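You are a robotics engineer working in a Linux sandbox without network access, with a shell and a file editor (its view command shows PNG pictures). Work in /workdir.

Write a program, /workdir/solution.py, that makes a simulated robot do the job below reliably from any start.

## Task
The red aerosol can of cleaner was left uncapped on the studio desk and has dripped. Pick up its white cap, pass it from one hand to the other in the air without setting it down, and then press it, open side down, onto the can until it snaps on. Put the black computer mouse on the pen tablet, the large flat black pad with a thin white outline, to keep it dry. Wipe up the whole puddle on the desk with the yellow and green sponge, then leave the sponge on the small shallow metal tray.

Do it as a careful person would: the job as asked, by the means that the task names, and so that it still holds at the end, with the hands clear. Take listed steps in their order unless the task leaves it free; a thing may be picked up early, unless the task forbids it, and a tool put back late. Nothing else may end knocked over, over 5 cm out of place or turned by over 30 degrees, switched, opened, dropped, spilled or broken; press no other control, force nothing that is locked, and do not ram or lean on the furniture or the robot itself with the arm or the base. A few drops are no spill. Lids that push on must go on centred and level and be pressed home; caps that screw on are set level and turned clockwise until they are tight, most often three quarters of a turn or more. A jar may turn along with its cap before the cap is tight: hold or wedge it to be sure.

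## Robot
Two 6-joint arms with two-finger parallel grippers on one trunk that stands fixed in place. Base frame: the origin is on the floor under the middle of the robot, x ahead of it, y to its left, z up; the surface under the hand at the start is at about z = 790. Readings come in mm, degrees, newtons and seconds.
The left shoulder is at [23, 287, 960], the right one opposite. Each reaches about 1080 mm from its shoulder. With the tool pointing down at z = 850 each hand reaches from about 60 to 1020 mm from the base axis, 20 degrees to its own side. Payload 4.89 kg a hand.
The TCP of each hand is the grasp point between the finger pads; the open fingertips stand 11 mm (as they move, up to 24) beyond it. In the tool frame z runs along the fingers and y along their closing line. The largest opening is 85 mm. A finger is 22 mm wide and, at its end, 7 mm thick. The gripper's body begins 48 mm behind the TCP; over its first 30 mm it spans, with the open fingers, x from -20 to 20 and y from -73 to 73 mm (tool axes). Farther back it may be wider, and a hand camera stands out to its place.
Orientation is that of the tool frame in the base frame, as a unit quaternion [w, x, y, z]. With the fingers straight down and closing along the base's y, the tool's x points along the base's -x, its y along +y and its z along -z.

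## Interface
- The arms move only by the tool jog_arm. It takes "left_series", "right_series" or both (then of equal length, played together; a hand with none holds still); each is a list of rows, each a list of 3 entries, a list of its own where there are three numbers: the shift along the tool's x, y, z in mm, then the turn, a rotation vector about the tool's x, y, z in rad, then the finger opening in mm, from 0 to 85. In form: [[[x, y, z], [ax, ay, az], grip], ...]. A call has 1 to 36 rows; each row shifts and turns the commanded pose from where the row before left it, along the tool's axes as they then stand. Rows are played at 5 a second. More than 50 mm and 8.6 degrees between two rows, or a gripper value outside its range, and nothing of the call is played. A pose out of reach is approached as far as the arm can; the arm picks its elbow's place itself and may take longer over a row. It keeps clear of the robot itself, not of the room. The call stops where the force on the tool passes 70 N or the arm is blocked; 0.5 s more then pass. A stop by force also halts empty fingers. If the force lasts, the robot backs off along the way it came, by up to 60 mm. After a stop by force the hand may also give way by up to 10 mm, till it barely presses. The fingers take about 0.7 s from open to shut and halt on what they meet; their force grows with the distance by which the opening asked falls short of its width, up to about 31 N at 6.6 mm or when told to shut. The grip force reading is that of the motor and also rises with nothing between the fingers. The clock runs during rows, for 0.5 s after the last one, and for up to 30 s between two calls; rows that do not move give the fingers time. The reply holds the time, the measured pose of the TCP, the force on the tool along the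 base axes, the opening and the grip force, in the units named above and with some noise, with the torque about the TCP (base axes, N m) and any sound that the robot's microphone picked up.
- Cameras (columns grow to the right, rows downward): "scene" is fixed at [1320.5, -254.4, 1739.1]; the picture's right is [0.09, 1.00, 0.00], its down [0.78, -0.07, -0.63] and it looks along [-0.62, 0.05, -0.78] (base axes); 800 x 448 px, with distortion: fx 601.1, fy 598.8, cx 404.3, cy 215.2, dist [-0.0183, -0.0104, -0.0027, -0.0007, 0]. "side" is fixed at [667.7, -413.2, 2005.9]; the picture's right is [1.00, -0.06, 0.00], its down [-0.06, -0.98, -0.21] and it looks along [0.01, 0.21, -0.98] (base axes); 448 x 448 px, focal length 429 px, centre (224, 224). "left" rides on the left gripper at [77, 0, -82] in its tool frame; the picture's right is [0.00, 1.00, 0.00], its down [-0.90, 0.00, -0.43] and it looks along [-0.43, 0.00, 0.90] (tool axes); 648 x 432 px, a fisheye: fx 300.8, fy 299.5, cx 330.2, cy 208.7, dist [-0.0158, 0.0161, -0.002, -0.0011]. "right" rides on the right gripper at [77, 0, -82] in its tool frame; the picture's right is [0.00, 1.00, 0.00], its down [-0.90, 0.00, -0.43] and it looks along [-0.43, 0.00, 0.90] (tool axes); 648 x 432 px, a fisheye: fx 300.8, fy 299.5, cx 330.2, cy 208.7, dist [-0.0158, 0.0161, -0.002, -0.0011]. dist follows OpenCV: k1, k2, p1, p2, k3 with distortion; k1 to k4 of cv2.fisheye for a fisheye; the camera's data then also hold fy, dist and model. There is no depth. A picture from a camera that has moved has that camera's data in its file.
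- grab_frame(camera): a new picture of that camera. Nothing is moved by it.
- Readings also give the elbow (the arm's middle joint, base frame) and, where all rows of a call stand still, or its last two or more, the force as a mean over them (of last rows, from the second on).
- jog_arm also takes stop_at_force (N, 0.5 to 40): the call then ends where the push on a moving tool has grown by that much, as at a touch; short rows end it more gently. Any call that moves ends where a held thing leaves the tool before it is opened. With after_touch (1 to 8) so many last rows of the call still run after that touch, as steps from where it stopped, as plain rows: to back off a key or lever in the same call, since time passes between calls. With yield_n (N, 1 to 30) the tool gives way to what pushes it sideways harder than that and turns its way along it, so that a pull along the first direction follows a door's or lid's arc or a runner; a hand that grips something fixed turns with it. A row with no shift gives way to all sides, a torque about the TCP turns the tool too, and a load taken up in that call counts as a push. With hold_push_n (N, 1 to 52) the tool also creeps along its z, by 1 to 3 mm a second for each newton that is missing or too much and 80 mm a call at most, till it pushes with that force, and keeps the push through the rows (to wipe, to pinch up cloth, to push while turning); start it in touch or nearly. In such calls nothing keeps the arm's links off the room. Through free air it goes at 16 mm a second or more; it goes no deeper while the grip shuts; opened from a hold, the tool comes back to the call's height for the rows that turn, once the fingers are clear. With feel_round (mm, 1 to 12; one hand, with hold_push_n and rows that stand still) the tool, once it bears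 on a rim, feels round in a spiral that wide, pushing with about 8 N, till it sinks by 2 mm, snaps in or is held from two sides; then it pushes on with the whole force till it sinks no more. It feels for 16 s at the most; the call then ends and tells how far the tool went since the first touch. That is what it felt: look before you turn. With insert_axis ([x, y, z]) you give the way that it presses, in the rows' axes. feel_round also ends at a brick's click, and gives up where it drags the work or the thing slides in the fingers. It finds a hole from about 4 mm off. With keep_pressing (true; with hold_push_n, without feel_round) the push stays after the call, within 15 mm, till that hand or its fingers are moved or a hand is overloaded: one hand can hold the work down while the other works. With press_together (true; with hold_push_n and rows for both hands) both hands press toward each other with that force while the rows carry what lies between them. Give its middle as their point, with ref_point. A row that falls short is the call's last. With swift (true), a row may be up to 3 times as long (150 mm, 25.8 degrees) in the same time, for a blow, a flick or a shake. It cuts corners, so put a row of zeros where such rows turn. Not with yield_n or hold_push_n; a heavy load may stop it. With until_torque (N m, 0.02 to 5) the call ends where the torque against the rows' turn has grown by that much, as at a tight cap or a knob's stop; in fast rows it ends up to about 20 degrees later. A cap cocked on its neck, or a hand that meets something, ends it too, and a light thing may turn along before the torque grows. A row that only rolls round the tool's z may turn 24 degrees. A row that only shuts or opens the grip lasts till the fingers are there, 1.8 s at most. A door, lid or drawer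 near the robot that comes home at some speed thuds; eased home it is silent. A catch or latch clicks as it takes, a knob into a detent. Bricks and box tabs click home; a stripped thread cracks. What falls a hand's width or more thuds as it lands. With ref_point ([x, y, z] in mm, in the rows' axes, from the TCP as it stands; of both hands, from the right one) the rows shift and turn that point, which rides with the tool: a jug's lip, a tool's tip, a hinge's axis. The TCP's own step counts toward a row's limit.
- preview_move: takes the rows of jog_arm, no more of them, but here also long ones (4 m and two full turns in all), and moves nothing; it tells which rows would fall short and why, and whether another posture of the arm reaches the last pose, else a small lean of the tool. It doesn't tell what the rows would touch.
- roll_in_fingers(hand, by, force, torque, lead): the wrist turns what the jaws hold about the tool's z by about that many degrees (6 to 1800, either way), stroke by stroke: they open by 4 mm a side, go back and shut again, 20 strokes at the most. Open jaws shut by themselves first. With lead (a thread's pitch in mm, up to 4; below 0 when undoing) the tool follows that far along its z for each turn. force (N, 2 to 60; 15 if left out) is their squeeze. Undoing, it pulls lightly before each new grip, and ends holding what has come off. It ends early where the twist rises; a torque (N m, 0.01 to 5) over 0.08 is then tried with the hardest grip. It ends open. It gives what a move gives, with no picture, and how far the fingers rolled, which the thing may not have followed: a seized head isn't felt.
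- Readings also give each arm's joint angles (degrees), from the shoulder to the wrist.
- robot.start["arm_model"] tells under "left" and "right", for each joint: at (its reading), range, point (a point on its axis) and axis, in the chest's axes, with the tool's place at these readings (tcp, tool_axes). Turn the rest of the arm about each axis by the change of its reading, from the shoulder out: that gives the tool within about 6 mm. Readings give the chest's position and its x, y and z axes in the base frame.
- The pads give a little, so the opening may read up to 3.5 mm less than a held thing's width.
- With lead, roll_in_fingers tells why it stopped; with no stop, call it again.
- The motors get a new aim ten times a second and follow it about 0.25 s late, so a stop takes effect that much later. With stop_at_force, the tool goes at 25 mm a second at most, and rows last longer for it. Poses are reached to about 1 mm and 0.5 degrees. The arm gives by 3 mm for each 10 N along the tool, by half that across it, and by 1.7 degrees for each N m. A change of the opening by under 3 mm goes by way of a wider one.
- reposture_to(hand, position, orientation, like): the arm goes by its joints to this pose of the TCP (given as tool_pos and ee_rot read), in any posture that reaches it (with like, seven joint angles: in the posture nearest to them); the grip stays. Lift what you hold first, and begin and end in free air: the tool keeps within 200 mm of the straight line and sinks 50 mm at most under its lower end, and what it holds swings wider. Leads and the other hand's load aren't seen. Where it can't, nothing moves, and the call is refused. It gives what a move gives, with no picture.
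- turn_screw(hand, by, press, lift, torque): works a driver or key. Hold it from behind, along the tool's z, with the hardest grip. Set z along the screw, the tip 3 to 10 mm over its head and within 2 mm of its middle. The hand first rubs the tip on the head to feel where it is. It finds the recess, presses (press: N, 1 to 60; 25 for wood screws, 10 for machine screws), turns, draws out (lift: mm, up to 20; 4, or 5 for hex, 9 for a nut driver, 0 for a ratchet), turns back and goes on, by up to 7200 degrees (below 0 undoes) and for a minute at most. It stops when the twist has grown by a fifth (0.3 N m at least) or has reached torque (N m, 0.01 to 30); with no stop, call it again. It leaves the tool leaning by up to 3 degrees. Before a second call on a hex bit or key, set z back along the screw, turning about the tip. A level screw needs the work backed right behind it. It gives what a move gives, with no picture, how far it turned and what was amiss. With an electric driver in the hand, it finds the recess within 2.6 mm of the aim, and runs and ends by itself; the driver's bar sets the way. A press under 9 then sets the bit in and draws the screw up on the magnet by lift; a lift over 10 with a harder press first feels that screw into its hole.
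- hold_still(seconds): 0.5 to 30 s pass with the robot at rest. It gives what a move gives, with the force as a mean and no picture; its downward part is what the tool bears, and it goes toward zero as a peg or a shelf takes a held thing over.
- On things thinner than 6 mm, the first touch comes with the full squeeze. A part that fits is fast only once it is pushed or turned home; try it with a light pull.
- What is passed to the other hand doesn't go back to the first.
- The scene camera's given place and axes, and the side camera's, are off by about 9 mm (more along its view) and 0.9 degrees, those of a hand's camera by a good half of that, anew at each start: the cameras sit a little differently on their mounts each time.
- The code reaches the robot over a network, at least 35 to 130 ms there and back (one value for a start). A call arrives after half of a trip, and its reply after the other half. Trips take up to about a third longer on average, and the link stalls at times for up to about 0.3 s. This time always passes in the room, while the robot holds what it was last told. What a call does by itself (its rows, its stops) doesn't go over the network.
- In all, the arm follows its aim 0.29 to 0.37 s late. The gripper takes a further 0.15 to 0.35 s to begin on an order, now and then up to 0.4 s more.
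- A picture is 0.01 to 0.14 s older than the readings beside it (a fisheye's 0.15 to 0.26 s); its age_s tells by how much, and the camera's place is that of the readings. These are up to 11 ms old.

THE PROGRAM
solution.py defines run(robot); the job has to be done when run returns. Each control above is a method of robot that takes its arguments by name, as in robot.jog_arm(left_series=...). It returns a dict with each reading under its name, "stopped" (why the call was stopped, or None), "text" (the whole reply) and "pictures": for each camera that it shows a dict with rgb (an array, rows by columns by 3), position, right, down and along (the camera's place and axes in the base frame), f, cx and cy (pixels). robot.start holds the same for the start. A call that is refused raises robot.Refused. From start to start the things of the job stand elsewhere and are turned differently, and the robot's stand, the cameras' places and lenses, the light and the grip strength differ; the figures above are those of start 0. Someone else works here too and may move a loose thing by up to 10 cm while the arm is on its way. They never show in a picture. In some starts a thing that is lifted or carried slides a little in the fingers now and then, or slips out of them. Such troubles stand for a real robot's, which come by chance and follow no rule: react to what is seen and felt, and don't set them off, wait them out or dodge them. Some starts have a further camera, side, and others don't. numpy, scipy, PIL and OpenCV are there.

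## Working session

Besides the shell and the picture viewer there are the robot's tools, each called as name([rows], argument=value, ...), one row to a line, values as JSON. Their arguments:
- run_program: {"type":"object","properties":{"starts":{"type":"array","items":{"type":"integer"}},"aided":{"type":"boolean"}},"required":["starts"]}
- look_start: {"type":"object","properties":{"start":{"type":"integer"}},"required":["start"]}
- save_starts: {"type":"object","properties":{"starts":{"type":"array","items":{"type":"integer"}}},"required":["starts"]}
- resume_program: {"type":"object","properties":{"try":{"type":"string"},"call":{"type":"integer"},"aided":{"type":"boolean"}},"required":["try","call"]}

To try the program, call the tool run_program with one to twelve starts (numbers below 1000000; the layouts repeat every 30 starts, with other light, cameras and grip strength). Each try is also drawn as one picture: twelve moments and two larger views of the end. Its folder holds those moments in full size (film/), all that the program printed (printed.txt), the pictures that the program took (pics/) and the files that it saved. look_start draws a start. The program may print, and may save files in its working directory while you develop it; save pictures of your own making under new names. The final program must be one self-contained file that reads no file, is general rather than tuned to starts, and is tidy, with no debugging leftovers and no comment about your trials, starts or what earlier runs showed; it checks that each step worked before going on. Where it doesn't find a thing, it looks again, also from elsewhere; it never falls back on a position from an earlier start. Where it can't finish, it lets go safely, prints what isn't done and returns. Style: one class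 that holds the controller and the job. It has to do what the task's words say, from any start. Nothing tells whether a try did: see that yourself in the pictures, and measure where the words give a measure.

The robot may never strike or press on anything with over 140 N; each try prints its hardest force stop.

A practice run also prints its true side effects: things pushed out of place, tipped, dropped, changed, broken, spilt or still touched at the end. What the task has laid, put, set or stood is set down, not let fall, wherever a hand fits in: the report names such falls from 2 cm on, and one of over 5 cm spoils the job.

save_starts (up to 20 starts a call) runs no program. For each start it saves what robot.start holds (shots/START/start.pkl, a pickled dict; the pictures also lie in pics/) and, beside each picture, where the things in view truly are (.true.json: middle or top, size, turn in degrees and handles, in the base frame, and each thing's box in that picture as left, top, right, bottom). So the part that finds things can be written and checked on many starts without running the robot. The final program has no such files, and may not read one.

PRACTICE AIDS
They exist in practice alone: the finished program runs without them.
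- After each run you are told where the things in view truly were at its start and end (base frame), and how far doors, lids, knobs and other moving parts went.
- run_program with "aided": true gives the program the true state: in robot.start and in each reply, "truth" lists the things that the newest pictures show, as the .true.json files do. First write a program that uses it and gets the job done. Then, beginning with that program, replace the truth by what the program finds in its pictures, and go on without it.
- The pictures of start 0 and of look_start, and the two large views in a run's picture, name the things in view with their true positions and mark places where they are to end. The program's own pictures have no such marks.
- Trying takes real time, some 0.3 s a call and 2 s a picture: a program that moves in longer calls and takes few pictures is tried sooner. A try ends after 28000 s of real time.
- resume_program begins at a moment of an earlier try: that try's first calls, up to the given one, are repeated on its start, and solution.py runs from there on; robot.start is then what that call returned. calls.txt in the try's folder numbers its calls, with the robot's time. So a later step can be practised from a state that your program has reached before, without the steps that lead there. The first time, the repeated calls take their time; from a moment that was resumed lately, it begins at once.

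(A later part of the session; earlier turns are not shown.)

```bash
cd /workdir; mkdir -p dev; cat > dev/summ.py <<'E'
import json,pickle,glob,os
import numpy as np
def truth(s):
    T={}
    for f in glob.glob(f'shots/{s}/pics/*.true.json'):
        for t in json.load(open(f))['things']:
            if 'piano' in t['name']: continue
            T[t['name']]=t
    return T
if __name__=='__main__':
  for s in sorted(int(x) for x in os.listdir('shots')):
    T=truth(s); st=pickle.load(open(f'shots/{s}/start.pkl','rb'))
    print(s,list(st['pictures']),st['left_tool_pos'],st['right_tool_pos'],st['pictures']['scene']['position'])
    for n,t in T.items():
        print('    ',n,t['centre'],t.get('size'),t.get('yaw'),t.get('tilt'),t.get('foot_top_z'),t.get('corners',''))
E
python3 dev/summ.py
```

```text
0 ['scene', 'right', 'left', 'side'] [540.9, 147.2, 1166.4] [611.3, -312.4, 1129.9] [1320.5 -254.4 1739.1]
     lid [630.0, -130.0, 816.0] [57.0, 57.0, 52.0] -90.0 0 [790.0, 842.0] 
     oven cleaner can [773.0, -84.0, 887.0] [57.0, 57.0, 195.0] -177.0 0 [790.0, 985.0] 
     computer mouse [572.0, 170.0, 811.0] [74.0, 118.0, 42.0] 3.0 0 [790.0, 832.0] 
     pen tablet [790.0, -440.0, 794.0] [430.0, 205.0, 8.0] -87.0 0 [790.0, 798.0] 
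     bench sponge [771.0, 183.0, 806.0] None None None None [[808.0, 222.0, 793.0], [749.0, 232.0, 807.0], [734.0, 144.0, 819.0], [793.0, 134.0, 793.0]]
     parts tray [590.0, -433.0, 797.0] [94.0, 70.0, 14.0] -71.0 0 [790.0, 804.0] 
1 ['scene', 'right', 'left', 'side'] [453.6, 138.4, 1223.0] [548.5, -335.4, 1146.1] [1126.3  295.5 1761. ]
     lid [630.0, -80.0, 816.0] [57.0, 57.0, 52.0] -90.0 0 [790.0, 842.0] 
     oven cleaner can [748.0, -89.0, 887.0] [57.0, 57.0, 195.0] 5.0 0 [790.0, 985.0] 
     computer mouse [777.0, 228.0, 811.0] [74.0, 118.0, 42.0] -180.0 0 [790.0, 832.0] 
     pen tablet [790.0, -390.0, 794.0] [430.0, 205.0, 8.0] -87.0 0 [790.0, 798.0] 
     bench sponge [783.0, 28.0, 806.0] None None None None [[824.0, 63.0, 793.0], [766.0, 79.0, 793.0], [742.0, -8.0, 819.0], [800.0, -23.0, 793.0]]
     parts tray [612.0, -369.0, 797.0] [94.0, 70.0, 14.0] 8.0 0 [790.0, 804.0] 
2 ['scene', 'right', 'left', 'side'] [452.4, 142.2, 1215.8] [511.2, -230.3, 1184.8] [ 922.3 -606.7 1839.6]
     lid [530.0, -80.0, 816.0] [57.0, 57.0, 52.0] -90.0 0 [790.0, 842.0] 
     oven cleaner can [673.0, -48.0, 887.0] [57.0, 57.0, 195.0] -159.0 0 [790.0, 985.0] 
     computer mouse [611.0, 277.0, 811.0] [74.0, 118.0, 42.0] 172.0 0 [790.0, 832.0] 
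     pen tablet [690.0, -390.0, 794.0] [430.0, 205.0, 8.0] -87.0 0 [790.0, 798.0] 
     bench sponge [675.0, 92.0, 806.0] None None None None [[719.0, 61.0, 793.0], [687.0, 144.0, 793.0], [631.0, 123.0, 793.0], [663.0, 39.0, 819.0]]
     parts tray [490.0, -436.0, 797.0] [94.0, 70.0, 14.0] -9.0 0 [790.0, 804.0] 
3 ['scene', 'right', 'left', 'side'] [525.7, 195.0, 1186.2] [499.8, -253.9, 1220.8] [ 824.1  988.6 1731.9]
     lid [680.0, -80.0, 816.0] [57.0, 57.0, 52.0] -90.0 0 [790.0, 842.0] 
     oven cleaner can [780.0, -83.0, 887.0] [57.0, 57.0, 195.0] -129.0 0 [790.0, 985.0] 
     computer mouse [653.0, 225.0, 811.0] [74.0, 118.0, 42.0] 63.0 0 [790.0, 832.0] 
     pen tablet [840.0, -390.0, 794.0] [430.0, 205.0, 8.0] -87.0 0 [790.0, 798.0] 
     bench sponge [820.0, 60.0, 806.0] None None None None [[850.0, 15.0, 793.0], [850.0, 105.0, 793.0], [790.0, 105.0, 793.0], [790.0, 15.0, 819.0]]
     parts tray [606.0, -406.0, 797.0] [94.0, 70.0, 14.0] -84.0 0 [790.0, 804.0] 
4 ['scene', 'right', 'left', 'side'] [531.9, 177.4, 1179.7] [501.0, -251.6, 1203.4] [ 866.1 -855.1 1692.4]
     lid [580.0, -80.0, 816.0] [57.0, 57.0, 52.0] -90.0 0 [790.0, 842.0] 
     oven cleaner can [718.0, -56.0, 887.0] [57.0, 57.0, 195.0] 8.0 0 [790.0, 985.0] 
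     computer mouse [544.0, 224.0, 811.0] [74.0, 118.0, 42.0] 39.0 0 [790.0, 832.0] 
     pen tablet [740.0, -390.0, 794.0] [430.0, 205.0, 8.0] -87.0 0 [790.0, 798.0] 
     bench sponge [701.0, 96.0, 806.0] None None None None [[749.0, 72.0, 793.0], [742.0, 131.0, 793.0], [653.0, 120.0, 807.0], [660.0, 61.0, 793.0]]
     parts tray [509.0, -255.0, 797.0] [94.0, 70.0, 14.0] 113.0 0 [790.0, 804.0] 
5 ['scene', 'right', 'left', 'side'] [451.4, 145.4, 1202.3] [513.8, -224.3, 1158.8] [ 890.1  362.8 1826.8]
     lid [630.0, -80.0, 816.0] [57.0, 57.0, 52.0] -90.0 0 [790.0, 842.0] 
     oven cleaner can [732.0, -87.0, 887.0] [57.0, 57.0, 195.0] -82.0 0 [790.0, 985.0] 
     computer mouse [651.0, 238.0, 811.0] [74.0, 118.0, 42.0] -84.0 0 [790.0, 832.0] 
     pen tablet [790.0, -390.0, 794.0] [430.0, 205.0, 8.0] -87.0 0 [790.0, 798.0] 
     bench sponge [801.0, 92.0, 806.0] None None None None [[839.0, 130.0, 807.0], [780.0, 142.0, 793.0], [763.0, 53.0, 793.0], [822.0, 42.0, 793.0]]
     parts tray [612.0, -363.0, 797.0] [94.0, 70.0, 14.0] -105.0 0 [790.0, 804.0] 
6 ['scene', 'right', 'left', 'side'] [531.9, 177.2, 1123.8] [470.4, -304.7, 1203.6] [1076.6  404.8 1701.7]
     lid [580.0, -80.0, 816.0] [57.0, 57.0, 52.0] -90.0 0 [790.0, 842.0] 
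     oven cleaner can [716.0, -114.0, 887.0] [57.0, 57.0, 195.0] 103.0 0 [790.0, 985.0] 
     computer mouse [693.0, 261.0, 811.0] [74.0, 118.0, 42.0] -100.0 0 [790.0, 832.0] 
     pen tablet [740.0, -390.0, 794.0] [430.0, 205.0, 8.0] -87.0 0 [790.0, 798.0] 
     bench sponge [720.0, 32.0, 806.0] None None None None [[772.0, 45.0, 819.0], [728.0, 85.0, 793.0], [668.0, 19.0, 793.0], [712.0, -21.0, 793.0]]
     parts tray [546.0, -305.0, 797.0] [94.0, 70.0, 14.0] -45.0 0 [790.0, 804.0] 
7 ['scene', 'right', 'left', 'side'] [538.0, 157.5, 1119.9] [490.5, -271.2, 1200.0] [1102.6 -565.7 1787.6]
     lid [580.0, -80.0, 816.0] [57.0, 57.0, 52.0] -90.0 0 [790.0, 842.0] 
     oven cleaner can [692.0, -66.0, 887.0] [57.0, 57.0, 195.0] -15.0 0 [790.0, 985.0] 
     computer mouse [544.0, 275.0, 811.0] [74.0, 118.0, 42.0] -147.0 0 [790.0, 832.0] 
     pen tablet [740.0, -390.0, 794.0] [430.0, 205.0, 8.0] -87.0 0 [790.0, 798.0] 
     bench sponge [720.0, 60.0, 806.0] None None None None [[750.0, 15.0, 793.0], [750.0, 105.0, 793.0], [690.0, 105.0, 793.0], [690.0, 15.0, 819.0]]
     parts tray [530.0, -191.0, 797.0] [94.0, 70.0, 14.0] -61.0 0 [790.0, 804.0] 
8 ['scene', 'right', 'left', 'side'] [464.3, 97.4, 1167.9] [486.1, -279.3, 1204.0] [ 763.6  710.6 1550.3]
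     lid [530.0, -80.0, 816.0] [57.0, 57.0, 52.0] -90.0 0 [790.0, 842.0] 
     oven cleaner can [632.0, -109.0, 887.0] [57.0, 57.0, 195.0] 6.0 0 [790.0, 985.0] 
     computer mouse [566.0, 268.0, 811.0] [74.0, 118.0, 42.0] -135.0 0 [790.0, 832.0] 
     pen tablet [690.0, -390.0, 794.0] [430.0, 205.0, 8.0] -87.0 0 [790.0, 798.0] 
     bench sponge [684.0, 89.0, 806.0] None None None None [[734.0, 70.0, 793.0], [721.0, 128.0, 793.0], [634.0, 108.0, 807.0], [647.0, 50.0, 793.0]]
     parts tray [469.0, -415.0, 797.0] [94.0, 70.0, 14.0] -11.0 0 [790.0, 804.0] 
9 ['scene', 'right', 'left', 'side'] [452.4, 142.6, 1214.1] [501.7, -249.3, 1133.5] [1237.8   87.8 1728.6]
     lid [580.0, -80.0, 816.0] [57.0, 57.0, 52.0] -90.0 0 [790.0, 842.0] 
     oven cleaner can [705.0, -54.0, 887.0] [57.0, 57.0, 195.0] -31.0 0 [790.0, 985.0] 
     computer mouse [582.0, 209.0, 811.0] [74.0, 118.0, 42.0] 74.0 0 [790.0, 832.0] 
     pen tablet [625.0, -555.0, 794.0] [430.0, 205.0, 8.0] 107.0 0 [790.0, 798.0] 
     bench sponge [726.0, 211.0, 806.0] None None None None [[777.0, 193.0, 793.0], [762.0, 251.0, 807.0], [675.0, 229.0, 819.0], [690.0, 171.0, 793.0]]
     parts tray [549.0, -184.0, 797.0] [94.0, 70.0, 14.0] -53.0 0 [790.0, 804.0] 
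10 ['scene', 'right', 'left', 'side'] [544.4, 133.8, 1135.6] [510.0, -232.4, 1188.7] [ 994.7 -567.8 1816.1]
     lid [530.0, -80.0, 816.0] [57.0, 57.0, 52.0] -90.0 0 [790.0, 842.0] 
     oven cleaner can [617.0, -72.0, 887.0] [57.0, 57.0, 195.0] 6.0 0 [790.0, 985.0] 
     computer mouse [472.0, 273.0, 811.0] [74.0, 118.0, 42.0] 87.0 0 [790.0, 832.0] 
     pen tablet [690.0, -390.0, 794.0] [430.0, 205.0, 8.0] -87.0 0 [790.0, 798.0] 
     bench sponge [662.0, 21.0, 806.0] None None None None [[715.0, 9.0, 807.0], [693.0, 65.0, 793.0], [609.0, 32.0, 793.0], [631.0, -23.0, 793.0]]
     parts tray [504.0, -225.0, 797.0] [94.0, 70.0, 14.0] -5.0 0 [790.0, 804.0] 
     workstation g five key [827.0, 130.0, 854.0] None None None None 
     workstation a five key [827.0, 105.0, 854.0] None None None None 
     workstation f five key [828.0, 155.0, 854.0] None None None None 
     workstation e five key [829.0, 174.0, 854.0] None None None None 
     workstation b five key [828.0, 80.0, 854.0] None None None None 
     workstation d five key [829.0, 200.0, 854.0] None None None None 
     workstation c six key [829.0, 61.0, 854.0] None None None None 
     workstation c five key [829.0, 226.0, 854.0] None None None None 
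     workstation d six key [829.0, 36.0, 854.0] None None None None 
     workstation b four key [828.0, 245.0, 854.0] None None None None 
11 ['scene', 'right', 'left', 'side'] [524.2, 198.2, 1182.6] [493.8, -265.5, 1148.5] [1053.9  326.7 1789.1]
     lid [580.0, -80.0, 816.0] [57.0, 57.0, 52.0] -90.0 0 [790.0, 842.0] 
     oven cleaner can [689.0, -88.0, 887.0] [57.0, 57.0, 195.0] -106.0 0 [790.0, 985.0] 
     computer mouse [556.0, 278.0, 811.0] [74.0, 118.0, 42.0] -101.0 0 [790.0, 832.0] 
     pen tablet [740.0, -390.0, 794.0] [430.0, 205.0, 8.0] -87.0 0 [790.0, 798.0] 
     bench sponge [732.0, 98.0, 806.0] None None None None [[785.0, 108.0, 793.0], [743.0, 151.0, 807.0], [679.0, 88.0, 819.0], [721.0, 45.0, 793.0]]
     parts tray [496.0, -329.0, 797.0] [94.0, 70.0, 14.0] -90.0 0 [790.0, 804.0] 
12 ['scene', 'right', 'left', 'side'] [549.4, 110.7, 1142.3] [500.4, -252.3, 1216.5] [1089.9  422.8 1688.5]
     lid [580.0, -80.0, 816.0] [57.0, 57.0, 52.0] -90.0 0 [790.0, 842.0] 
     oven cleaner can [732.0, -131.0, 887.0] [57.0, 57.0, 195.0] 146.0 0 [790.0, 985.0] 
     computer mouse [554.0, 248.0, 811.0] [74.0, 118.0, 42.0] 31.0 0 [790.0, 832.0] 
     pen tablet [654.0, -595.0, 794.0] [430.0, 205.0, 8.0] -79.0 0 [790.0, 798.0] 
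     bench sponge [707.0, 86.0, 806.0] None None None None [[761.0, 82.0, 793.0], [731.0, 134.0, 807.0], [653.0, 90.0, 819.0], [683.0, 38.0, 793.0]]
     parts tray [547.0, -278.0, 797.0] [94.0, 70.0, 14.0] -95.0 0 [790.0, 804.0] 
13 ['scene', 'right', 'left', 'side'] [523.2, 200.6, 1166.8] [621.5, -433.4, 1142.8] [ 851.1  451.5 1799.2]
     lid [580.0, -80.0, 816.0] [57.0, 57.0, 52.0] -90.0 0 [790.0, 842.0] 
     oven cleaner can [696.0, -113.0, 887.0] [57.0, 57.0, 195.0] -9.0 0 [790.0, 985.0] 
     computer mouse [669.0, 266.0, 811.0] [74.0, 118.0, 42.0] 108.0 0 [790.0, 832.0] 
     pen tablet [740.0, -390.0, 794.0] [430.0, 205.0, 8.0] -87.0 0 [790.0, 798.0] 
     bench sponge [704.0, -14.0, 806.0] None None None None [[738.0, -56.0, 793.0], [730.0, 33.0, 793.0], [670.0, 28.0, 807.0], [678.0, -61.0, 819.0]]
     parts tray [522.0, -317.0, 797.0] [94.0, 70.0, 14.0] 166.0 0 [790.0, 804.0] 
     clip launcher track six pan knob [904.0, -382.0, 839.0] None None None None 
     clip launcher tap button [903.0, -452.0, 833.0] None None None None 
     clip launcher track five pan knob [902.0, -350.0, 839.0] None None None None 
     clip launcher scene button [906.0, -512.0, 833.0] None None None None 
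     clip launcher track four pan knob [901.0, -318.0, 839.0] None None None None 
     clip launcher track three pan knob [899.0, -286.0, 839.0] None None None None 
14 ['scene', 'right', 'left', 'side'] [527.7, 189.2, 1154.4] [527.3, -277.5, 1158.0] [1187.6 -161.3 1759.7]
     lid [530.0, -80.0, 816.0] [57.0, 57.0, 52.0] -90.0 0 [790.0, 842.0] 
     oven cleaner can [676.0, 95.0, 887.0] [57.0, 57.0, 195.0] -42.0 0 [790.0, 985.0] 
     computer mouse [483.0, 200.0, 811.0] [74.0, 118.0, 42.0] 4.0 0 [790.0, 832.0] 
     pen tablet [690.0, -390.0, 794.0] [430.0, 205.0, 8.0] -87.0 0 [790.0, 798.0] 
     bench sponge [656.0, 217.0, 806.0] None None None None [[707.0, 200.0, 819.0], [692.0, 257.0, 793.0], [605.0, 234.0, 793.0], [620.0, 176.0, 793.0]]
     parts tray [480.0, -434.0, 797.0] [94.0, 70.0, 14.0] -7.0 0 [790.0, 804.0] 
     workstation e five key [829.0, 174.0, 854.0] None None None None 
     workstation d five key [829.0, 200.0, 854.0] None None None None 
     workstation f five key [828.0, 155.0, 854.0] None None None None 
     workstation c five key [829.0, 226.0, 854.0] None None None None 
     workstation g five key [827.0, 130.0, 854.0] None None None None 
     workstation b four key [828.0, 245.0, 854.0] None None None None 
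     workstation a four key [827.0, 270.0, 854.0] None None None None 
     workstation a five key [827.0, 105.0, 854.0] None None None None 
15 ['scene', 'right', 'left', 'side'] [448.5, 154.9, 1222.4] [503.6, -364.6, 1131.4] [ 920.6 -686.9 1816.2]
     lid [630.0, -80.0, 816.0] [57.0, 57.0, 52.0] -90.0 0 [790.0, 842.0] 
     oven cleaner can [799.0, -111.0, 887.0] [57.0, 57.0, 195.0] 9.0 0 [790.0, 985.0] 
     computer mouse [719.0, 192.0, 811.0] [74.0, 118.0, 42.0] -89.0 0 [790.0, 832.0] 
     pen tablet [790.0, -390.0, 794.0] [430.0, 205.0, 8.0] -87.0 0 [790.0, 798.0] 
     bench sponge [787.0, 14.0, 806.0] None None None None [[839.0, -1.0, 793.0], [821.0, 56.0, 807.0], [735.0, 29.0, 819.0], [753.0, -28.0, 793.0]]
     parts tray [575.0, -337.0, 797.0] [94.0, 70.0, 14.0] -158.0 0 [790.0, 804.0] 
16 ['scene', 'right', 'left', 'side'] [450.3, 149.7, 1222.7] [516.2, -340.5, 1124.7] [1283.4   88.5 1724.8]
     lid [630.0, -130.0, 816.0] [57.0, 57.0, 52.0] -90.0 0 [790.0, 842.0] 
     oven cleaner can [771.0, -99.0, 887.0] [57.0, 57.0, 195.0] -95.0 0 [790.0, 985.0] 
     computer mouse [633.0, 205.0, 811.0] [74.0, 118.0, 42.0] -84.0 0 [790.0, 832.0] 
     pen tablet [790.0, -440.0, 794.0] [430.0, 205.0, 8.0] -87.0 0 [790.0, 798.0] 
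     bench sponge [779.0, 2.0, 806.0] None None None None [[824.0, 32.0, 793.0], [769.0, 55.0, 793.0], [734.0, -28.0, 807.0], [789.0, -51.0, 793.0]]
     parts tray [565.0, -421.0, 797.0] [94.0, 70.0, 14.0] -9.0 0 [790.0, 804.0] 
17 ['scene', 'right', 'left', 'side'] [530.0, 182.1, 1118.7] [633.7, -388.6, 1145.4] [1169.7 -721.9 1614.1]
     lid [580.0, -80.0, 816.0] [57.0, 57.0, 52.0] -90.0 0 [790.0, 842.0] 
     oven cleaner can [704.0, -82.0, 887.0] [57.0, 57.0, 195.0] 142.0 0 [790.0, 985.0] 
     computer mouse [641.0, 270.0, 811.0] [74.0, 118.0, 42.0] 44.0 0 [790.0, 832.0] 
     pen tablet [740.0, -390.0, 794.0] [430.0, 205.0, 8.0] -87.0 0 [790.0, 798.0] 
     bench sponge [735.0, 38.0, 806.0] None None None None [[786.0, 21.0, 807.0], [731.0, 92.0, 793.0], [684.0, 55.0, 807.0], [739.0, -16.0, 819.0]]
     parts tray [521.0, -392.0, 797.0] [94.0, 70.0, 14.0] 10.0 0 [790.0, 804.0] 
18 ['scene', 'right', 'left', 'side'] [542.5, 141.9, 1159.4] [567.7, -290.3, 1117.6] [1539.7  155.9 1940. ]
     lid [580.0, -80.0, 816.0] [57.0, 57.0, 52.0] -90.0 0 [790.0, 842.0] 
     oven cleaner can [668.0, -99.0, 887.0] [57.0, 57.0, 195.0] -169.0 0 [790.0, 985.0] 
     computer mouse [656.0, 264.0, 811.0] [74.0, 118.0, 42.0] 150.0 0 [790.0, 832.0] 
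     pen tablet [740.0, -390.0, 794.0] [430.0, 205.0, 8.0] -87.0 0 [790.0, 798.0] 
     bench sponge [706.0, 37.0, 806.0] None None None None [[756.0, 17.0, 807.0], [705.0, 91.0, 793.0], [656.0, 57.0, 807.0], [707.0, -17.0, 819.0]]
     parts tray [500.0, -186.0, 797.0] [94.0, 70.0, 14.0] 105.0 0 [790.0, 804.0] 
19 ['scene', 'right', 'left', 'side'] [384.2, 54.3, 1200.4] [497.0, -353.8, 1179.9] [ 634.   507.6 1730.6]
     lid [580.0, -130.0, 816.0] [57.0, 57.0, 52.0] -90.0 0 [790.0, 842.0] 
     oven cleaner can [665.0, -114.0, 887.0] [57.0, 57.0, 195.0] -42.0 0 [790.0, 985.0] 
     computer mouse [523.0, 173.0, 811.0] [74.0, 118.0, 42.0] -153.0 0 [790.0, 832.0] 
     pen tablet [740.0, -440.0, 794.0] [430.0, 205.0, 8.0] -87.0 0 [790.0, 798.0] 
     bench sponge [720.0, 10.0, 806.0] None None None None [[750.0, -35.0, 793.0], [750.0, 55.0, 793.0], [690.0, 55.0, 793.0], [690.0, -35.0, 819.0]]
< truncated lines 164-172 >
...t', 'left', 'side'] [532.0, 176.7, 1162.2] [513.3, -315.2, 1220.2] [1044.5  516.9 1626.3]
     lid [580.0, -80.0, 816.0] [57.0, 57.0, 52.0] -90.0 0 [790.0, 842.0] 
     oven cleaner can [726.0, -61.0, 887.0] [57.0, 57.0, 195.0] 105.0 0 [790.0, 985.0] 
     computer mouse [698.0, 243.0, 811.0] [74.0, 118.0, 42.0] 33.0 0 [790.0, 832.0] 
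     pen tablet [740.0, -390.0, 794.0] [430.0, 205.0, 8.0] -87.0 0 [790.0, 798.0] 
     bench sponge [741.0, 88.0, 806.0] None None None None [[779.0, 126.0, 807.0], [720.0, 138.0, 793.0], [703.0, 50.0, 793.0], [762.0, 38.0, 793.0]]
     parts tray [541.0, -286.0, 797.0] [94.0, 70.0, 14.0] 54.0 0 [790.0, 804.0] 
22 ['scene', 'right', 'left', 'side'] [464.1, 98.0, 1214.8] [498.3, -257.0, 1215.0] [1087.3  556.9 1569.5]
     lid [580.0, -80.0, 816.0] [57.0, 57.0, 52.0] -90.0 0 [790.0, 842.0] 
     oven cleaner can [657.0, -107.0, 887.0] [57.0, 57.0, 195.0] -171.0 0 [790.0, 985.0] 
     computer mouse [535.0, 264.0, 811.0] [74.0, 118.0, 42.0] 150.0 0 [790.0, 832.0] 
     pen tablet [740.0, -390.0, 794.0] [430.0, 205.0, 8.0] -87.0 0 [790.0, 798.0] 
     bench sponge [710.0, 16.0, 806.0] None None None None [[763.0, 24.0, 807.0], [682.0, 62.0, 793.0], [657.0, 8.0, 807.0], [738.0, -30.0, 819.0]]
     parts tray [500.0, -385.0, 797.0] [94.0, 70.0, 14.0] -81.0 0 [790.0, 804.0] 
23 ['scene', 'right', 'left', 'side'] [527.2, 190.6, 1170.9] [482.6, -285.1, 1225.2] [1197.5 -445.6 1753.3]
     lid [580.0, -80.0, 816.0] [57.0, 57.0, 52.0] -90.0 0 [790.0, 842.0] 
     oven cleaner can [738.0, -78.0, 887.0] [57.0, 57.0, 195.0] -177.0 0 [790.0, 985.0] 
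     computer mouse [556.0, 230.0, 811.0] [74.0, 118.0, 42.0] -179.0 0 [790.0, 832.0] 
     pen tablet [740.0, -390.0, 794.0] [430.0, 205.0, 8.0] -87.0 0 [790.0, 798.0] 
     bench sponge [716.0, 71.0, 806.0] None None None None [[747.0, 27.0, 793.0], [744.0, 117.0, 793.0], [685.0, 115.0, 807.0], [688.0, 25.0, 819.0]]
     parts tray [506.0, -473.0, 797.0] [94.0, 70.0, 14.0] -62.0 0 [790.0, 804.0] 
24 ['scene', 'right', 'left', 'side'] [535.8, 164.8, 1118.6] [550.1, -401.7, 1156.7] [1283.1  127.  1735.5]
     lid [580.0, -80.0, 816.0] [57.0, 57.0, 52.0] -90.0 0 [790.0, 842.0] 
     oven cleaner can [756.0, -125.0, 887.0] [57.0, 57.0, 195.0] -108.0 0 [790.0, 985.0] 
     computer mouse [719.0, 272.0, 811.0] [74.0, 118.0, 42.0] -19.0 0 [790.0, 832.0] 
     pen tablet [688.0, -588.0, 794.0] [430.0, 205.0, 8.0] 90.0 0 [790.0, 798.0] 
     bench sponge [733.0, 37.0, 806.0] None None None None [[770.0, 76.0, 793.0], [711.0, 86.0, 807.0], [696.0, -2.0, 819.0], [755.0, -12.0, 793.0]]
     parts tray [510.0, -401.0, 797.0] [94.0, 70.0, 14.0] 29.0 0 [790.0, 804.0] 
25 ['scene', 'right', 'left', 'side'] [448.2, 155.3, 1203.4] [510.4, -232.0, 1211.8] [ 665.3  706.4 1499.1]
     lid [530.0, -80.0, 816.0] [57.0, 57.0, 52.0] -90.0 0 [790.0, 842.0] 
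     oven cleaner can [623.0, -84.0, 887.0] [57.0, 57.0, 195.0] 117.0 0 [790.0, 985.0] 
     computer mouse [565.0, 223.0, 811.0] [74.0, 118.0, 42.0] -114.0 0 [790.0, 832.0] 
     pen tablet [690.0, -390.0, 794.0] [430.0, 205.0, 8.0] -87.0 0 [790.0, 798.0] 
     bench sponge [689.0, 85.0, 806.0] None None None None [[723.0, 126.0, 807.0], [664.0, 132.0, 793.0], [655.0, 43.0, 793.0], [715.0, 37.0, 793.0]]
     parts tray [493.0, -184.0, 797.0] [94.0, 70.0, 14.0] -103.0 0 [790.0, 804.0] 
26 ['scene', 'right', 'left', 'side'] [443.9, 166.5, 1213.2] [521.2, -286.4, 1197.5] [ 805.4  609.8 1670.6]
     lid [580.0, -80.0, 816.0] [57.0, 57.0, 52.0] -90.0 0 [790.0, 842.0] 
     oven cleaner can [682.0, 114.0, 887.0] [57.0, 57.0, 195.0] -87.0 0 [790.0, 985.0] 
     computer mouse [710.0, 274.0, 811.0] [74.0, 118.0, 42.0] -71.0 0 [790.0, 832.0] 
     pen tablet [740.0, -390.0, 794.0] [430.0, 205.0, 8.0] -87.0 0 [790.0, 798.0] 
     bench sponge [755.0, 16.0, 806.0] None None None None [[792.0, 55.0, 819.0], [732.0, 65.0, 793.0], [718.0, -24.0, 793.0], [778.0, -33.0, 793.0]]
     parts tray [557.0, -320.0, 797.0] [94.0, 70.0, 14.0] 15.0 0 [790.0, 804.0] 
27 ['scene', 'right', 'left', 'side'] [537.1, 160.0, 1126.1] [592.5, -423.9, 1170.1] [1027.6 -884.4 1749.8]
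     lid [580.0, -80.0, 816.0] [57.0, 57.0, 52.0] -90.0 0 [790.0, 842.0] 
     oven cleaner can [681.0, -105.0, 887.0] [57.0, 57.0, 195.0] -73.0 0 [790.0, 985.0] 
     computer mouse [722.0, 227.0, 811.0] [74.0, 118.0, 42.0] -92.0 0 [790.0, 832.0] 
     pen tablet [644.0, -605.0, 794.0] [430.0, 205.0, 8.0] -85.0 0 [790.0, 798.0] 
     bench sponge [567.0, 213.0, 806.0] None None None None [[608.0, 178.0, 793.0], [584.0, 264.0, 807.0], [526.0, 248.0, 793.0], [551.0, 162.0, 793.0]]
     parts tray [695.0, -309.0, 797.0] [94.0, 70.0, 14.0] 7.0 0 [790.0, 804.0] 
28 ['scene', 'right', 'left', 'side'] [536.0, 163.7, 1128.9] [588.6, -376.0, 1124.3] [1071.5  221.5 1828.6]
     lid [630.0, -80.0, 816.0] [57.0, 57.0, 52.0] -90.0 0 [790.0, 842.0] 
     oven cleaner can [719.0, -126.0, 887.0] [57.0, 57.0, 195.0] 22.0 0 [790.0, 985.0] 
     computer mouse [586.0, 258.0, 811.0] [74.0, 118.0, 42.0] 67.0 0 [790.0, 832.0] 
     pen tablet [676.0, -546.0, 794.0] [430.0, 205.0, 8.0] -92.0 0 [790.0, 798.0] 
     bench sponge [745.0, 28.0, 806.0] None None None None [[777.0, -16.0, 793.0], [773.0, 74.0, 819.0], [713.0, 71.0, 793.0], [717.0, -18.0, 793.0]]
     parts tray [556.0, -250.0, 797.0] [94.0, 70.0, 14.0] -76.0 0 [790.0, 804.0] 
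29 ['scene', 'right', 'left', 'side'] [540.6, 148.6, 1118.1] [499.9, -253.8, 1138.2] [1359.  -435.6 1749. ]
     lid [580.0, -80.0, 816.0] [57.0, 57.0, 52.0] -90.0 0 [790.0, 842.0] 
     oven cleaner can [688.0, -83.0, 887.0] [57.0, 57.0, 195.0] 132.0 0 [790.0, 985.0] 
     computer mouse [729.0, 207.0, 811.0] [74.0, 118.0, 42.0] 93.0 0 [790.0, 832.0] 
     pen tablet [664.0, -596.0, 794.0] [430.0, 205.0, 8.0] 78.0 0 [790.0, 798.0] 
     bench sponge [737.0, 29.0, 806.0] None None None None [[784.0, 55.0, 807.0], [730.0, 82.0, 793.0], [690.0, 2.0, 793.0], [744.0, -24.0, 793.0]]
     parts tray [769.0, -239.0, 797.0] [94.0, 70.0, 14.0] -41.0 0 [790.0, 804.0] 
30 ['scene', 'right', 'left', 'side'] [458.9, 120.4, 1171.4] [497.6, -257.9, 1193.2] [1104.8 -818.6 1661.2]
     lid [630.0, -130.0, 816.0] [57.0, 57.0, 52.0] -90.0 0 [790.0, 842.0] 
     oven cleaner can [773.0, -84.0, 887.0] [57.0, 57.0, 195.0] -177.0 0 [790.0, 985.0] 
     computer mouse [572.0, 170.0, 811.0] [74.0, 118.0, 42.0] 3.0 0 [790.0, 832.0] 
     pen tablet [790.0, -440.0, 794.0] [430.0, 205.0, 8.0] -87.0 0 [790.0, 798.0] 
     bench sponge [771.0, 183.0, 806.0] None None None None [[808.0, 222.0, 793.0], [749.0, 232.0, 807.0], [734.0, 144.0, 819.0], [793.0, 134.0, 793.0]]
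     parts tray [590.0, -433.0, 797.0] [94.0, 70.0, 14.0] -71.0 0 [790.0, 804.0] 
31 ['scene', 'right', 'left', 'side'] [570.0, 175.4, 1144.4] [568.2, -303.7, 1139.0] [1322.8 -578.8 1614.5]
     lid [630.0, -80.0, 816.0] [57.0, 57.0, 52.0] -90.0 0 [790.0, 842.0] 
     oven cleaner can [748.0, -89.0, 887.0] [57.0, 57.0, 195.0] 5.0 0 [790.0, 985.0] 
     computer mouse [777.0, 228.0, 811.0] [74.0, 118.0, 42.0] -180.0 0 [790.0, 832.0] 
     pen tablet [790.0, -390.0, 794.0] [430.0, 205.0, 8.0] -87.0 0 [790.0, 798.0] 
     bench sponge [783.0, 28.0, 806.0] None None None None [[824.0, 63.0, 793.0], [766.0, 79.0, 793.0], [742.0, -8.0, 819.0], [800.0, -23.0, 793.0]]
     parts tray [612.0, -369.0, 797.0] [94.0, 70.0, 14.0] 8.0 0 [790.0, 804.0] 
32 ['scene', 'right', 'left', 'side'] [523.5, 201.1, 1172.4] [617.2, -361.7, 1135.7] [1025.5  252.2 1827.1]
     lid [530.0, -80.0, 816.0] [57.0, 57.0, 52.0] -90.0 0 [790.0, 842.0] 
     oven cleaner can [673.0, -48.0, 887.0] [57.0, 57.0, 195.0] -159.0 0 [790.0, 985.0] 
     computer mouse [611.0, 277.0, 811.0] [74.0, 118.0, 42.0] 172.0 0 [790.0, 832.0] 
     pen tablet [690.0, -390.0, 794.0] [430.0, 205.0, 8.0] -87.0 0 [790.0, 798.0] 
     bench sponge [675.0, 92.0, 806.0] None None None None [[719.0, 61.0, 793.0], [687.0, 144.0, 793.0], [631.0, 123.0, 793.0], [663.0, 39.0, 819.0]]
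     parts tray [490.0, -436.0, 797.0] [94.0, 70.0, 14.0] -9.0 0 [790.0, 804.0] 
     clip launcher track five pan knob [852.0, -350.0, 839.0] None None None None 
     clip launcher track four pan knob [851.0, -318.0, 839.0] None None None None 
     clip launcher track six pan knob [854.0, -382.0, 839.0] None None None None 
     clip launcher track three pan knob [849.0, -286.0, 839.0] None None None None 
     clip launcher track two pan knob [847.0, -254.0, 839.0] None None None None 
     clip launcher tap button [853.0, -452.0, 833.0] None None None None 
     clip launcher track one pan knob [846.0, -222.0, 839.0] None None None None 
     clip launcher scene button [856.0, -512.0, 833.0] None None None None 
     clip launcher track eight fader [929.0, -338.0, 837.0] None None None None 
     clip launcher track seven fader [927.0, -298.0, 837.0] None None None None 
33 ['scene', 'right', 'left', 'side'] [531.9, 177.1, 1153.1] [527.0, -352.2, 1128.9] [1124.2  536.5 1585.4]
     lid [680.0, -80.0, 816.0] [57.0, 57.0, 52.0] -90.0 0 [790.0, 842.0] 
     oven cleaner can [780.0, -83.0, 887.0] [57.0, 57.0, 195.0] -129.0 0 [790.0, 985.0] 
     computer mouse [653.0, 225.0, 811.0] [74.0, 118.0, 42.0] 63.0 0 [790.0, 832.0] 
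     pen tablet [840.0, -390.0, 794.0] [430.0, 205.0, 8.0] -87.0 0 [790.0, 798.0] 
     bench sponge [820.0, 60.0, 806.0] None None None None [[850.0, 15.0, 793.0], [850.0, 105.0, 793.0], [790.0, 105.0, 793.0], [790.0, 15.0, 819.0]]
     parts tray [606.0, -406.0, 797.0] [94.0, 70.0, 14.0] -84.0 0 [790.0, 804.0] 
34 ['scene', 'right', 'left', 'side'] [377.2, 91.1, 1224.2] [589.0, -279.9, 1146.2] [ 874.3  333.7 1849.6]
     lid [580.0, -80.0, 816.0] [57.0, 57.0, 52.0] -90.0 0 [790.0, 842.0] 
     oven cleaner can [718.0, -56.0, 887.0] [57.0, 57.0, 195.0] 8.0 0 [790.0, 985.0] 
     computer mouse [544.0, 224.0, 811.0] [74.0, 118.0, 42.0] 39.0 0 [790.0, 832.0] 
     pen tablet [740.0, -390.0, 794.0] [430.0, 205.0, 8.0] -87.0 0 [790.0, 798.0] 
     bench sponge [701.0, 96.0, 806.0] None None None None [[749.0, 72.0, 793.0], [742.0, 131.0, 793.0], [653.0, 120.0, 807.0], [660.0, 61.0, 793.0]]
     parts tray [509.0, -255.0, 797.0] [94.0, 70.0, 14.0] 113.0 0 [790.0, 804.0] 
     clip launcher track two pan knob [897.0, -254.0, 839.0] None None None None 
     clip launcher track three pan knob [899.0, -286.0, 839.0] None None None None 
     clip launcher track one pan knob [896.0, -222.0, 839.0] None None None None 
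     clip launcher track four pan knob [901.0, -318.0, 839.0] None None None None 
35 ['scene', 'right', 'left', 'side'] [545.8, 128.1, 1149.7] [504.6, -333.3, 1220.2] [1058.1 -914.6 1525.9]
     lid [630.0, -80.0, 816.0] [57.0, 57.0, 52.0] -90.0 0 [790.0, 842.0] 
     oven cleaner can [732.0, -87.0, 887.0] [57.0, 57.0, 195.0] -82.0 0 [790.0, 985.0] 
     computer mouse [651.0, 238.0, 811.0] [74.0, 118.0, 42.0] -84.0 0 [790.0, 832.0] 
     pen tablet [790.0, -390.0, 794.0] [430.0, 205.0, 8.0] -87.0 0 [790.0, 798.0] 
     bench sponge [801.0, 92.0, 806.0] None None None None [[839.0, 130.0, 807.0], [780.0, 142.0, 793.0], [763.0, 53.0, 793.0], [822.0, 42.0, 793.0]]
     parts tray [612.0, -363.0, 797.0] [94.0, 70.0, 14.0] -105.0 0 [790.0, 804.0] 
36 ['scene', 'right', 'left', 'side'] [535.5, 165.7, 1164.5] [476.4, -295.9, 1169.3] [1127.4  899.2 1691.1]
     lid [580.0, -80.0, 816.0] [57.0, 57.0, 52.0] -90.0 0 [790.0, 842.0] 
     oven cleaner can [716.0, -114.0, 887.0] [57.0, 57.0, 195.0] 103.0 0 [790.0, 985.0] 
     computer mouse [693.0, 261.0, 811.0] [74.0, 118.0, 42.0] -100.0 0 [790.0, 832.0] 
     pen tablet [740.0, -390.0, 794.0] [430.0, 205.0, 8.0] -87.0 0 [790.0, 798.0] 
     bench sponge [720.0, 32.0, 806.0] None None None None [[772.0, 45.0, 819.0], [728.0, 85.0, 793.0], [668.0, 19.0, 793.0], [712.0, -21.0, 793.0]]
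     parts tray [546.0, -305.0, 797.0] [94.0, 70.0, 14.0] -45.0 0 [790.0, 804.0] 
37 ['scene', 'right', 'left', 'side'] [540.8, 147.4, 1140.2] [507.1, -238.7, 1167.0] [1118.3  507.3 1612.9]
     lid [580.0, -80.0, 816.0] [57.0, 57.0, 52.0] -90.0 0 [790.0, 842.0] 
     oven cleaner can [692.0, -66.0, 887.0] [57.0, 57.0, 195.0] -15.0 0 [790.0, 985.0] 
     computer mouse [544.0, 275.0, 811.0] [74.0, 118.0, 42.0] -147.0 0 [790.0, 832.0] 
     pen tablet [740.0, -390.0, 794.0] [430.0, 205.0, 8.0] -87.0 0 [790.0, 798.0] 
     bench sponge [720.0, 60.0, 806.0] None None None None [[750.0, 15.0, 793.0], [750.0, 105.0, 793.0], [690.0, 105.0, 793.0], [690.0, 15.0, 819.0]]
     parts tray [530.0, -191.0, 797.0] [94.0, 70.0, 14.0] -61.0 0 [790.0, 804.0] 
38 ['scene', 'right', 'left', 'side'] [464.3, 96.7, 1193.4] [602.7, -419.5, 1177.9] [1251.2  198.  1655.6]
     lid [530.0, -80.0, 816.0] [57.0, 57.0, 52.0] -90.0 0 [790.0, 842.0] 
     oven cleaner can [632.0, -109.0, 887.0] [57.0, 57.0, 195.0] 6.0 0 [790.0, 985.0] 
     computer mouse [566.0, 268.0, 811.0] [74.0, 118.0, 42.0] -135.0 0 [790.0, 832.0] 
     pen tablet [690.0, -390.0, 794.0] [430.0, 205.0, 8.0] -87.0 0 [790.0, 798.0] 
     bench sponge [684.0, 89.0, 806.0] None None None None [[734.0, 70.0, 793.0], [721.0, 128.0, 793.0], [634.0, 108.0, 807.0], [647.0, 50.0, 793.0]]
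     parts tray [469.0, -415.0, 797.0] [94.0, 70.0, 14.0] -11.0 0 [790.0, 804.0] 
     clip launcher track six pan knob [854.0, -382.0, 839.0] None None None None 
     clip launcher track five pan knob [852.0, -350.0, 839.0] None None None None 
     clip launcher tap button [853.0, -452.0, 833.0] None None None None 
     clip launcher track four pan knob [851.0, -318.0, 839.0] None None None None 
     clip launcher scene button [856.0, -512.0, 833.0] None None None None 
     clip launcher track three pan knob [849.0, -286.0, 839.0] None None None None 
     clip launcher track two pan knob [847.0, -254.0, 839.0] None None None None 
39 ['scene', 'right', 'left', 'side'] [457.1, 126.7, 1183.3] [602.2, -307.2, 1118.6] [1198.9 -265.7 1843.2]
     lid [580.0, -80.0, 816.0] [57.0, 57.0, 52.0] -90.0 0 [790.0, 842.0] 
     oven cleaner can [705.0, -54.0, 887.0] [57.0, 57.0, 195.0] -31.0 0 [790.0, 985.0] 
     computer mouse [582.0, 209.0, 811.0] [74.0, 118.0, 42.0] 74.0 0 [790.0, 832.0] 
     pen tablet [625.0, -555.0, 794.0] [430.0, 205.0, 8.0] 107.0 0 [790.0, 798.0] 
     bench sponge [726.0, 211.0, 806.0] None None None None [[777.0, 193.0, 793.0], [762.0, 251.0, 807.0], [675.0, 229.0, 819.0], [690.0, 171.0, 793.0]]
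     parts tray [549.0, -184.0, 797.0] [94.0, 70.0, 14.0] -53.0 0 [790.0, 804.0] 
     clip launcher track three pan knob [899.0, -286.0, 839.0] None None None None 
     clip launcher track four pan knob [901.0, -318.0, 839.0] None None None None 
     clip launcher track two pan knob [897.0, -254.0, 839.0] None None None None 
     clip launcher track five pan knob [902.0, -350.0, 839.0] None None None None 
     clip launcher track one pan knob [896.0, -222.0, 839.0] None None None None 
     clip launcher track six pan knob [904.0, -382.0, 839.0] None None None None 
```

```bash
cd /workdir; cat > dev/mont.py <<'E'
import cv2,sys,numpy as np
def mont(files,out,cols=2,scale=1.0,gamma=1.0,labels=None):
    ims=[]
    for i,f in enumerate(files):
        im=cv2.imread(f) if isinstance(f,str) else f
        if gamma!=1: im=(255*(im/255.)**gamma).astype(np.uint8)
        im=cv2.resize(im,None,fx=scale,fy=scale,interpolation=cv2.INTER_AREA if scale<1 else cv2.INTER_CUBIC)
        lab=labels[i] if labels else (f[-28:] if isinstance(f,str) else str(i))
        cv2.putText(im,lab,(4,14),0,0.45,(0,255,255),1)
        ims.append(im)
    h=max(i.shape[0] for i in ims); w=max(i.shape[1] for i in ims)
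    rows=(len(ims)+cols-1)//cols
    M=np.zeros((rows*h,cols*w,3),np.uint8)
    for k,im in enumerate(ims):
        M[k//cols*h:k//cols*h+im.shape[0],k%cols*w:k%cols*w+im.shape[1]]=im
    cv2.imwrite(out,M)
if __name__=='__main__':
    mont(sys.argv[5:],sys.argv[1],int(sys.argv[2]),float(sys.argv[3]),float(sys.argv[4]))
E
python3 dev/mont.py dev/m1.png 2 1 0.7 shots/{1,2,3,4,5,6}/pics/000_scene.png
python3 dev/mont.py dev/m2.png 3 1 0.7 shots/{1,2,3}/pics/000_right.png shots/{1,2,3}/pics/000_left.png
```

```text
(no output)
```

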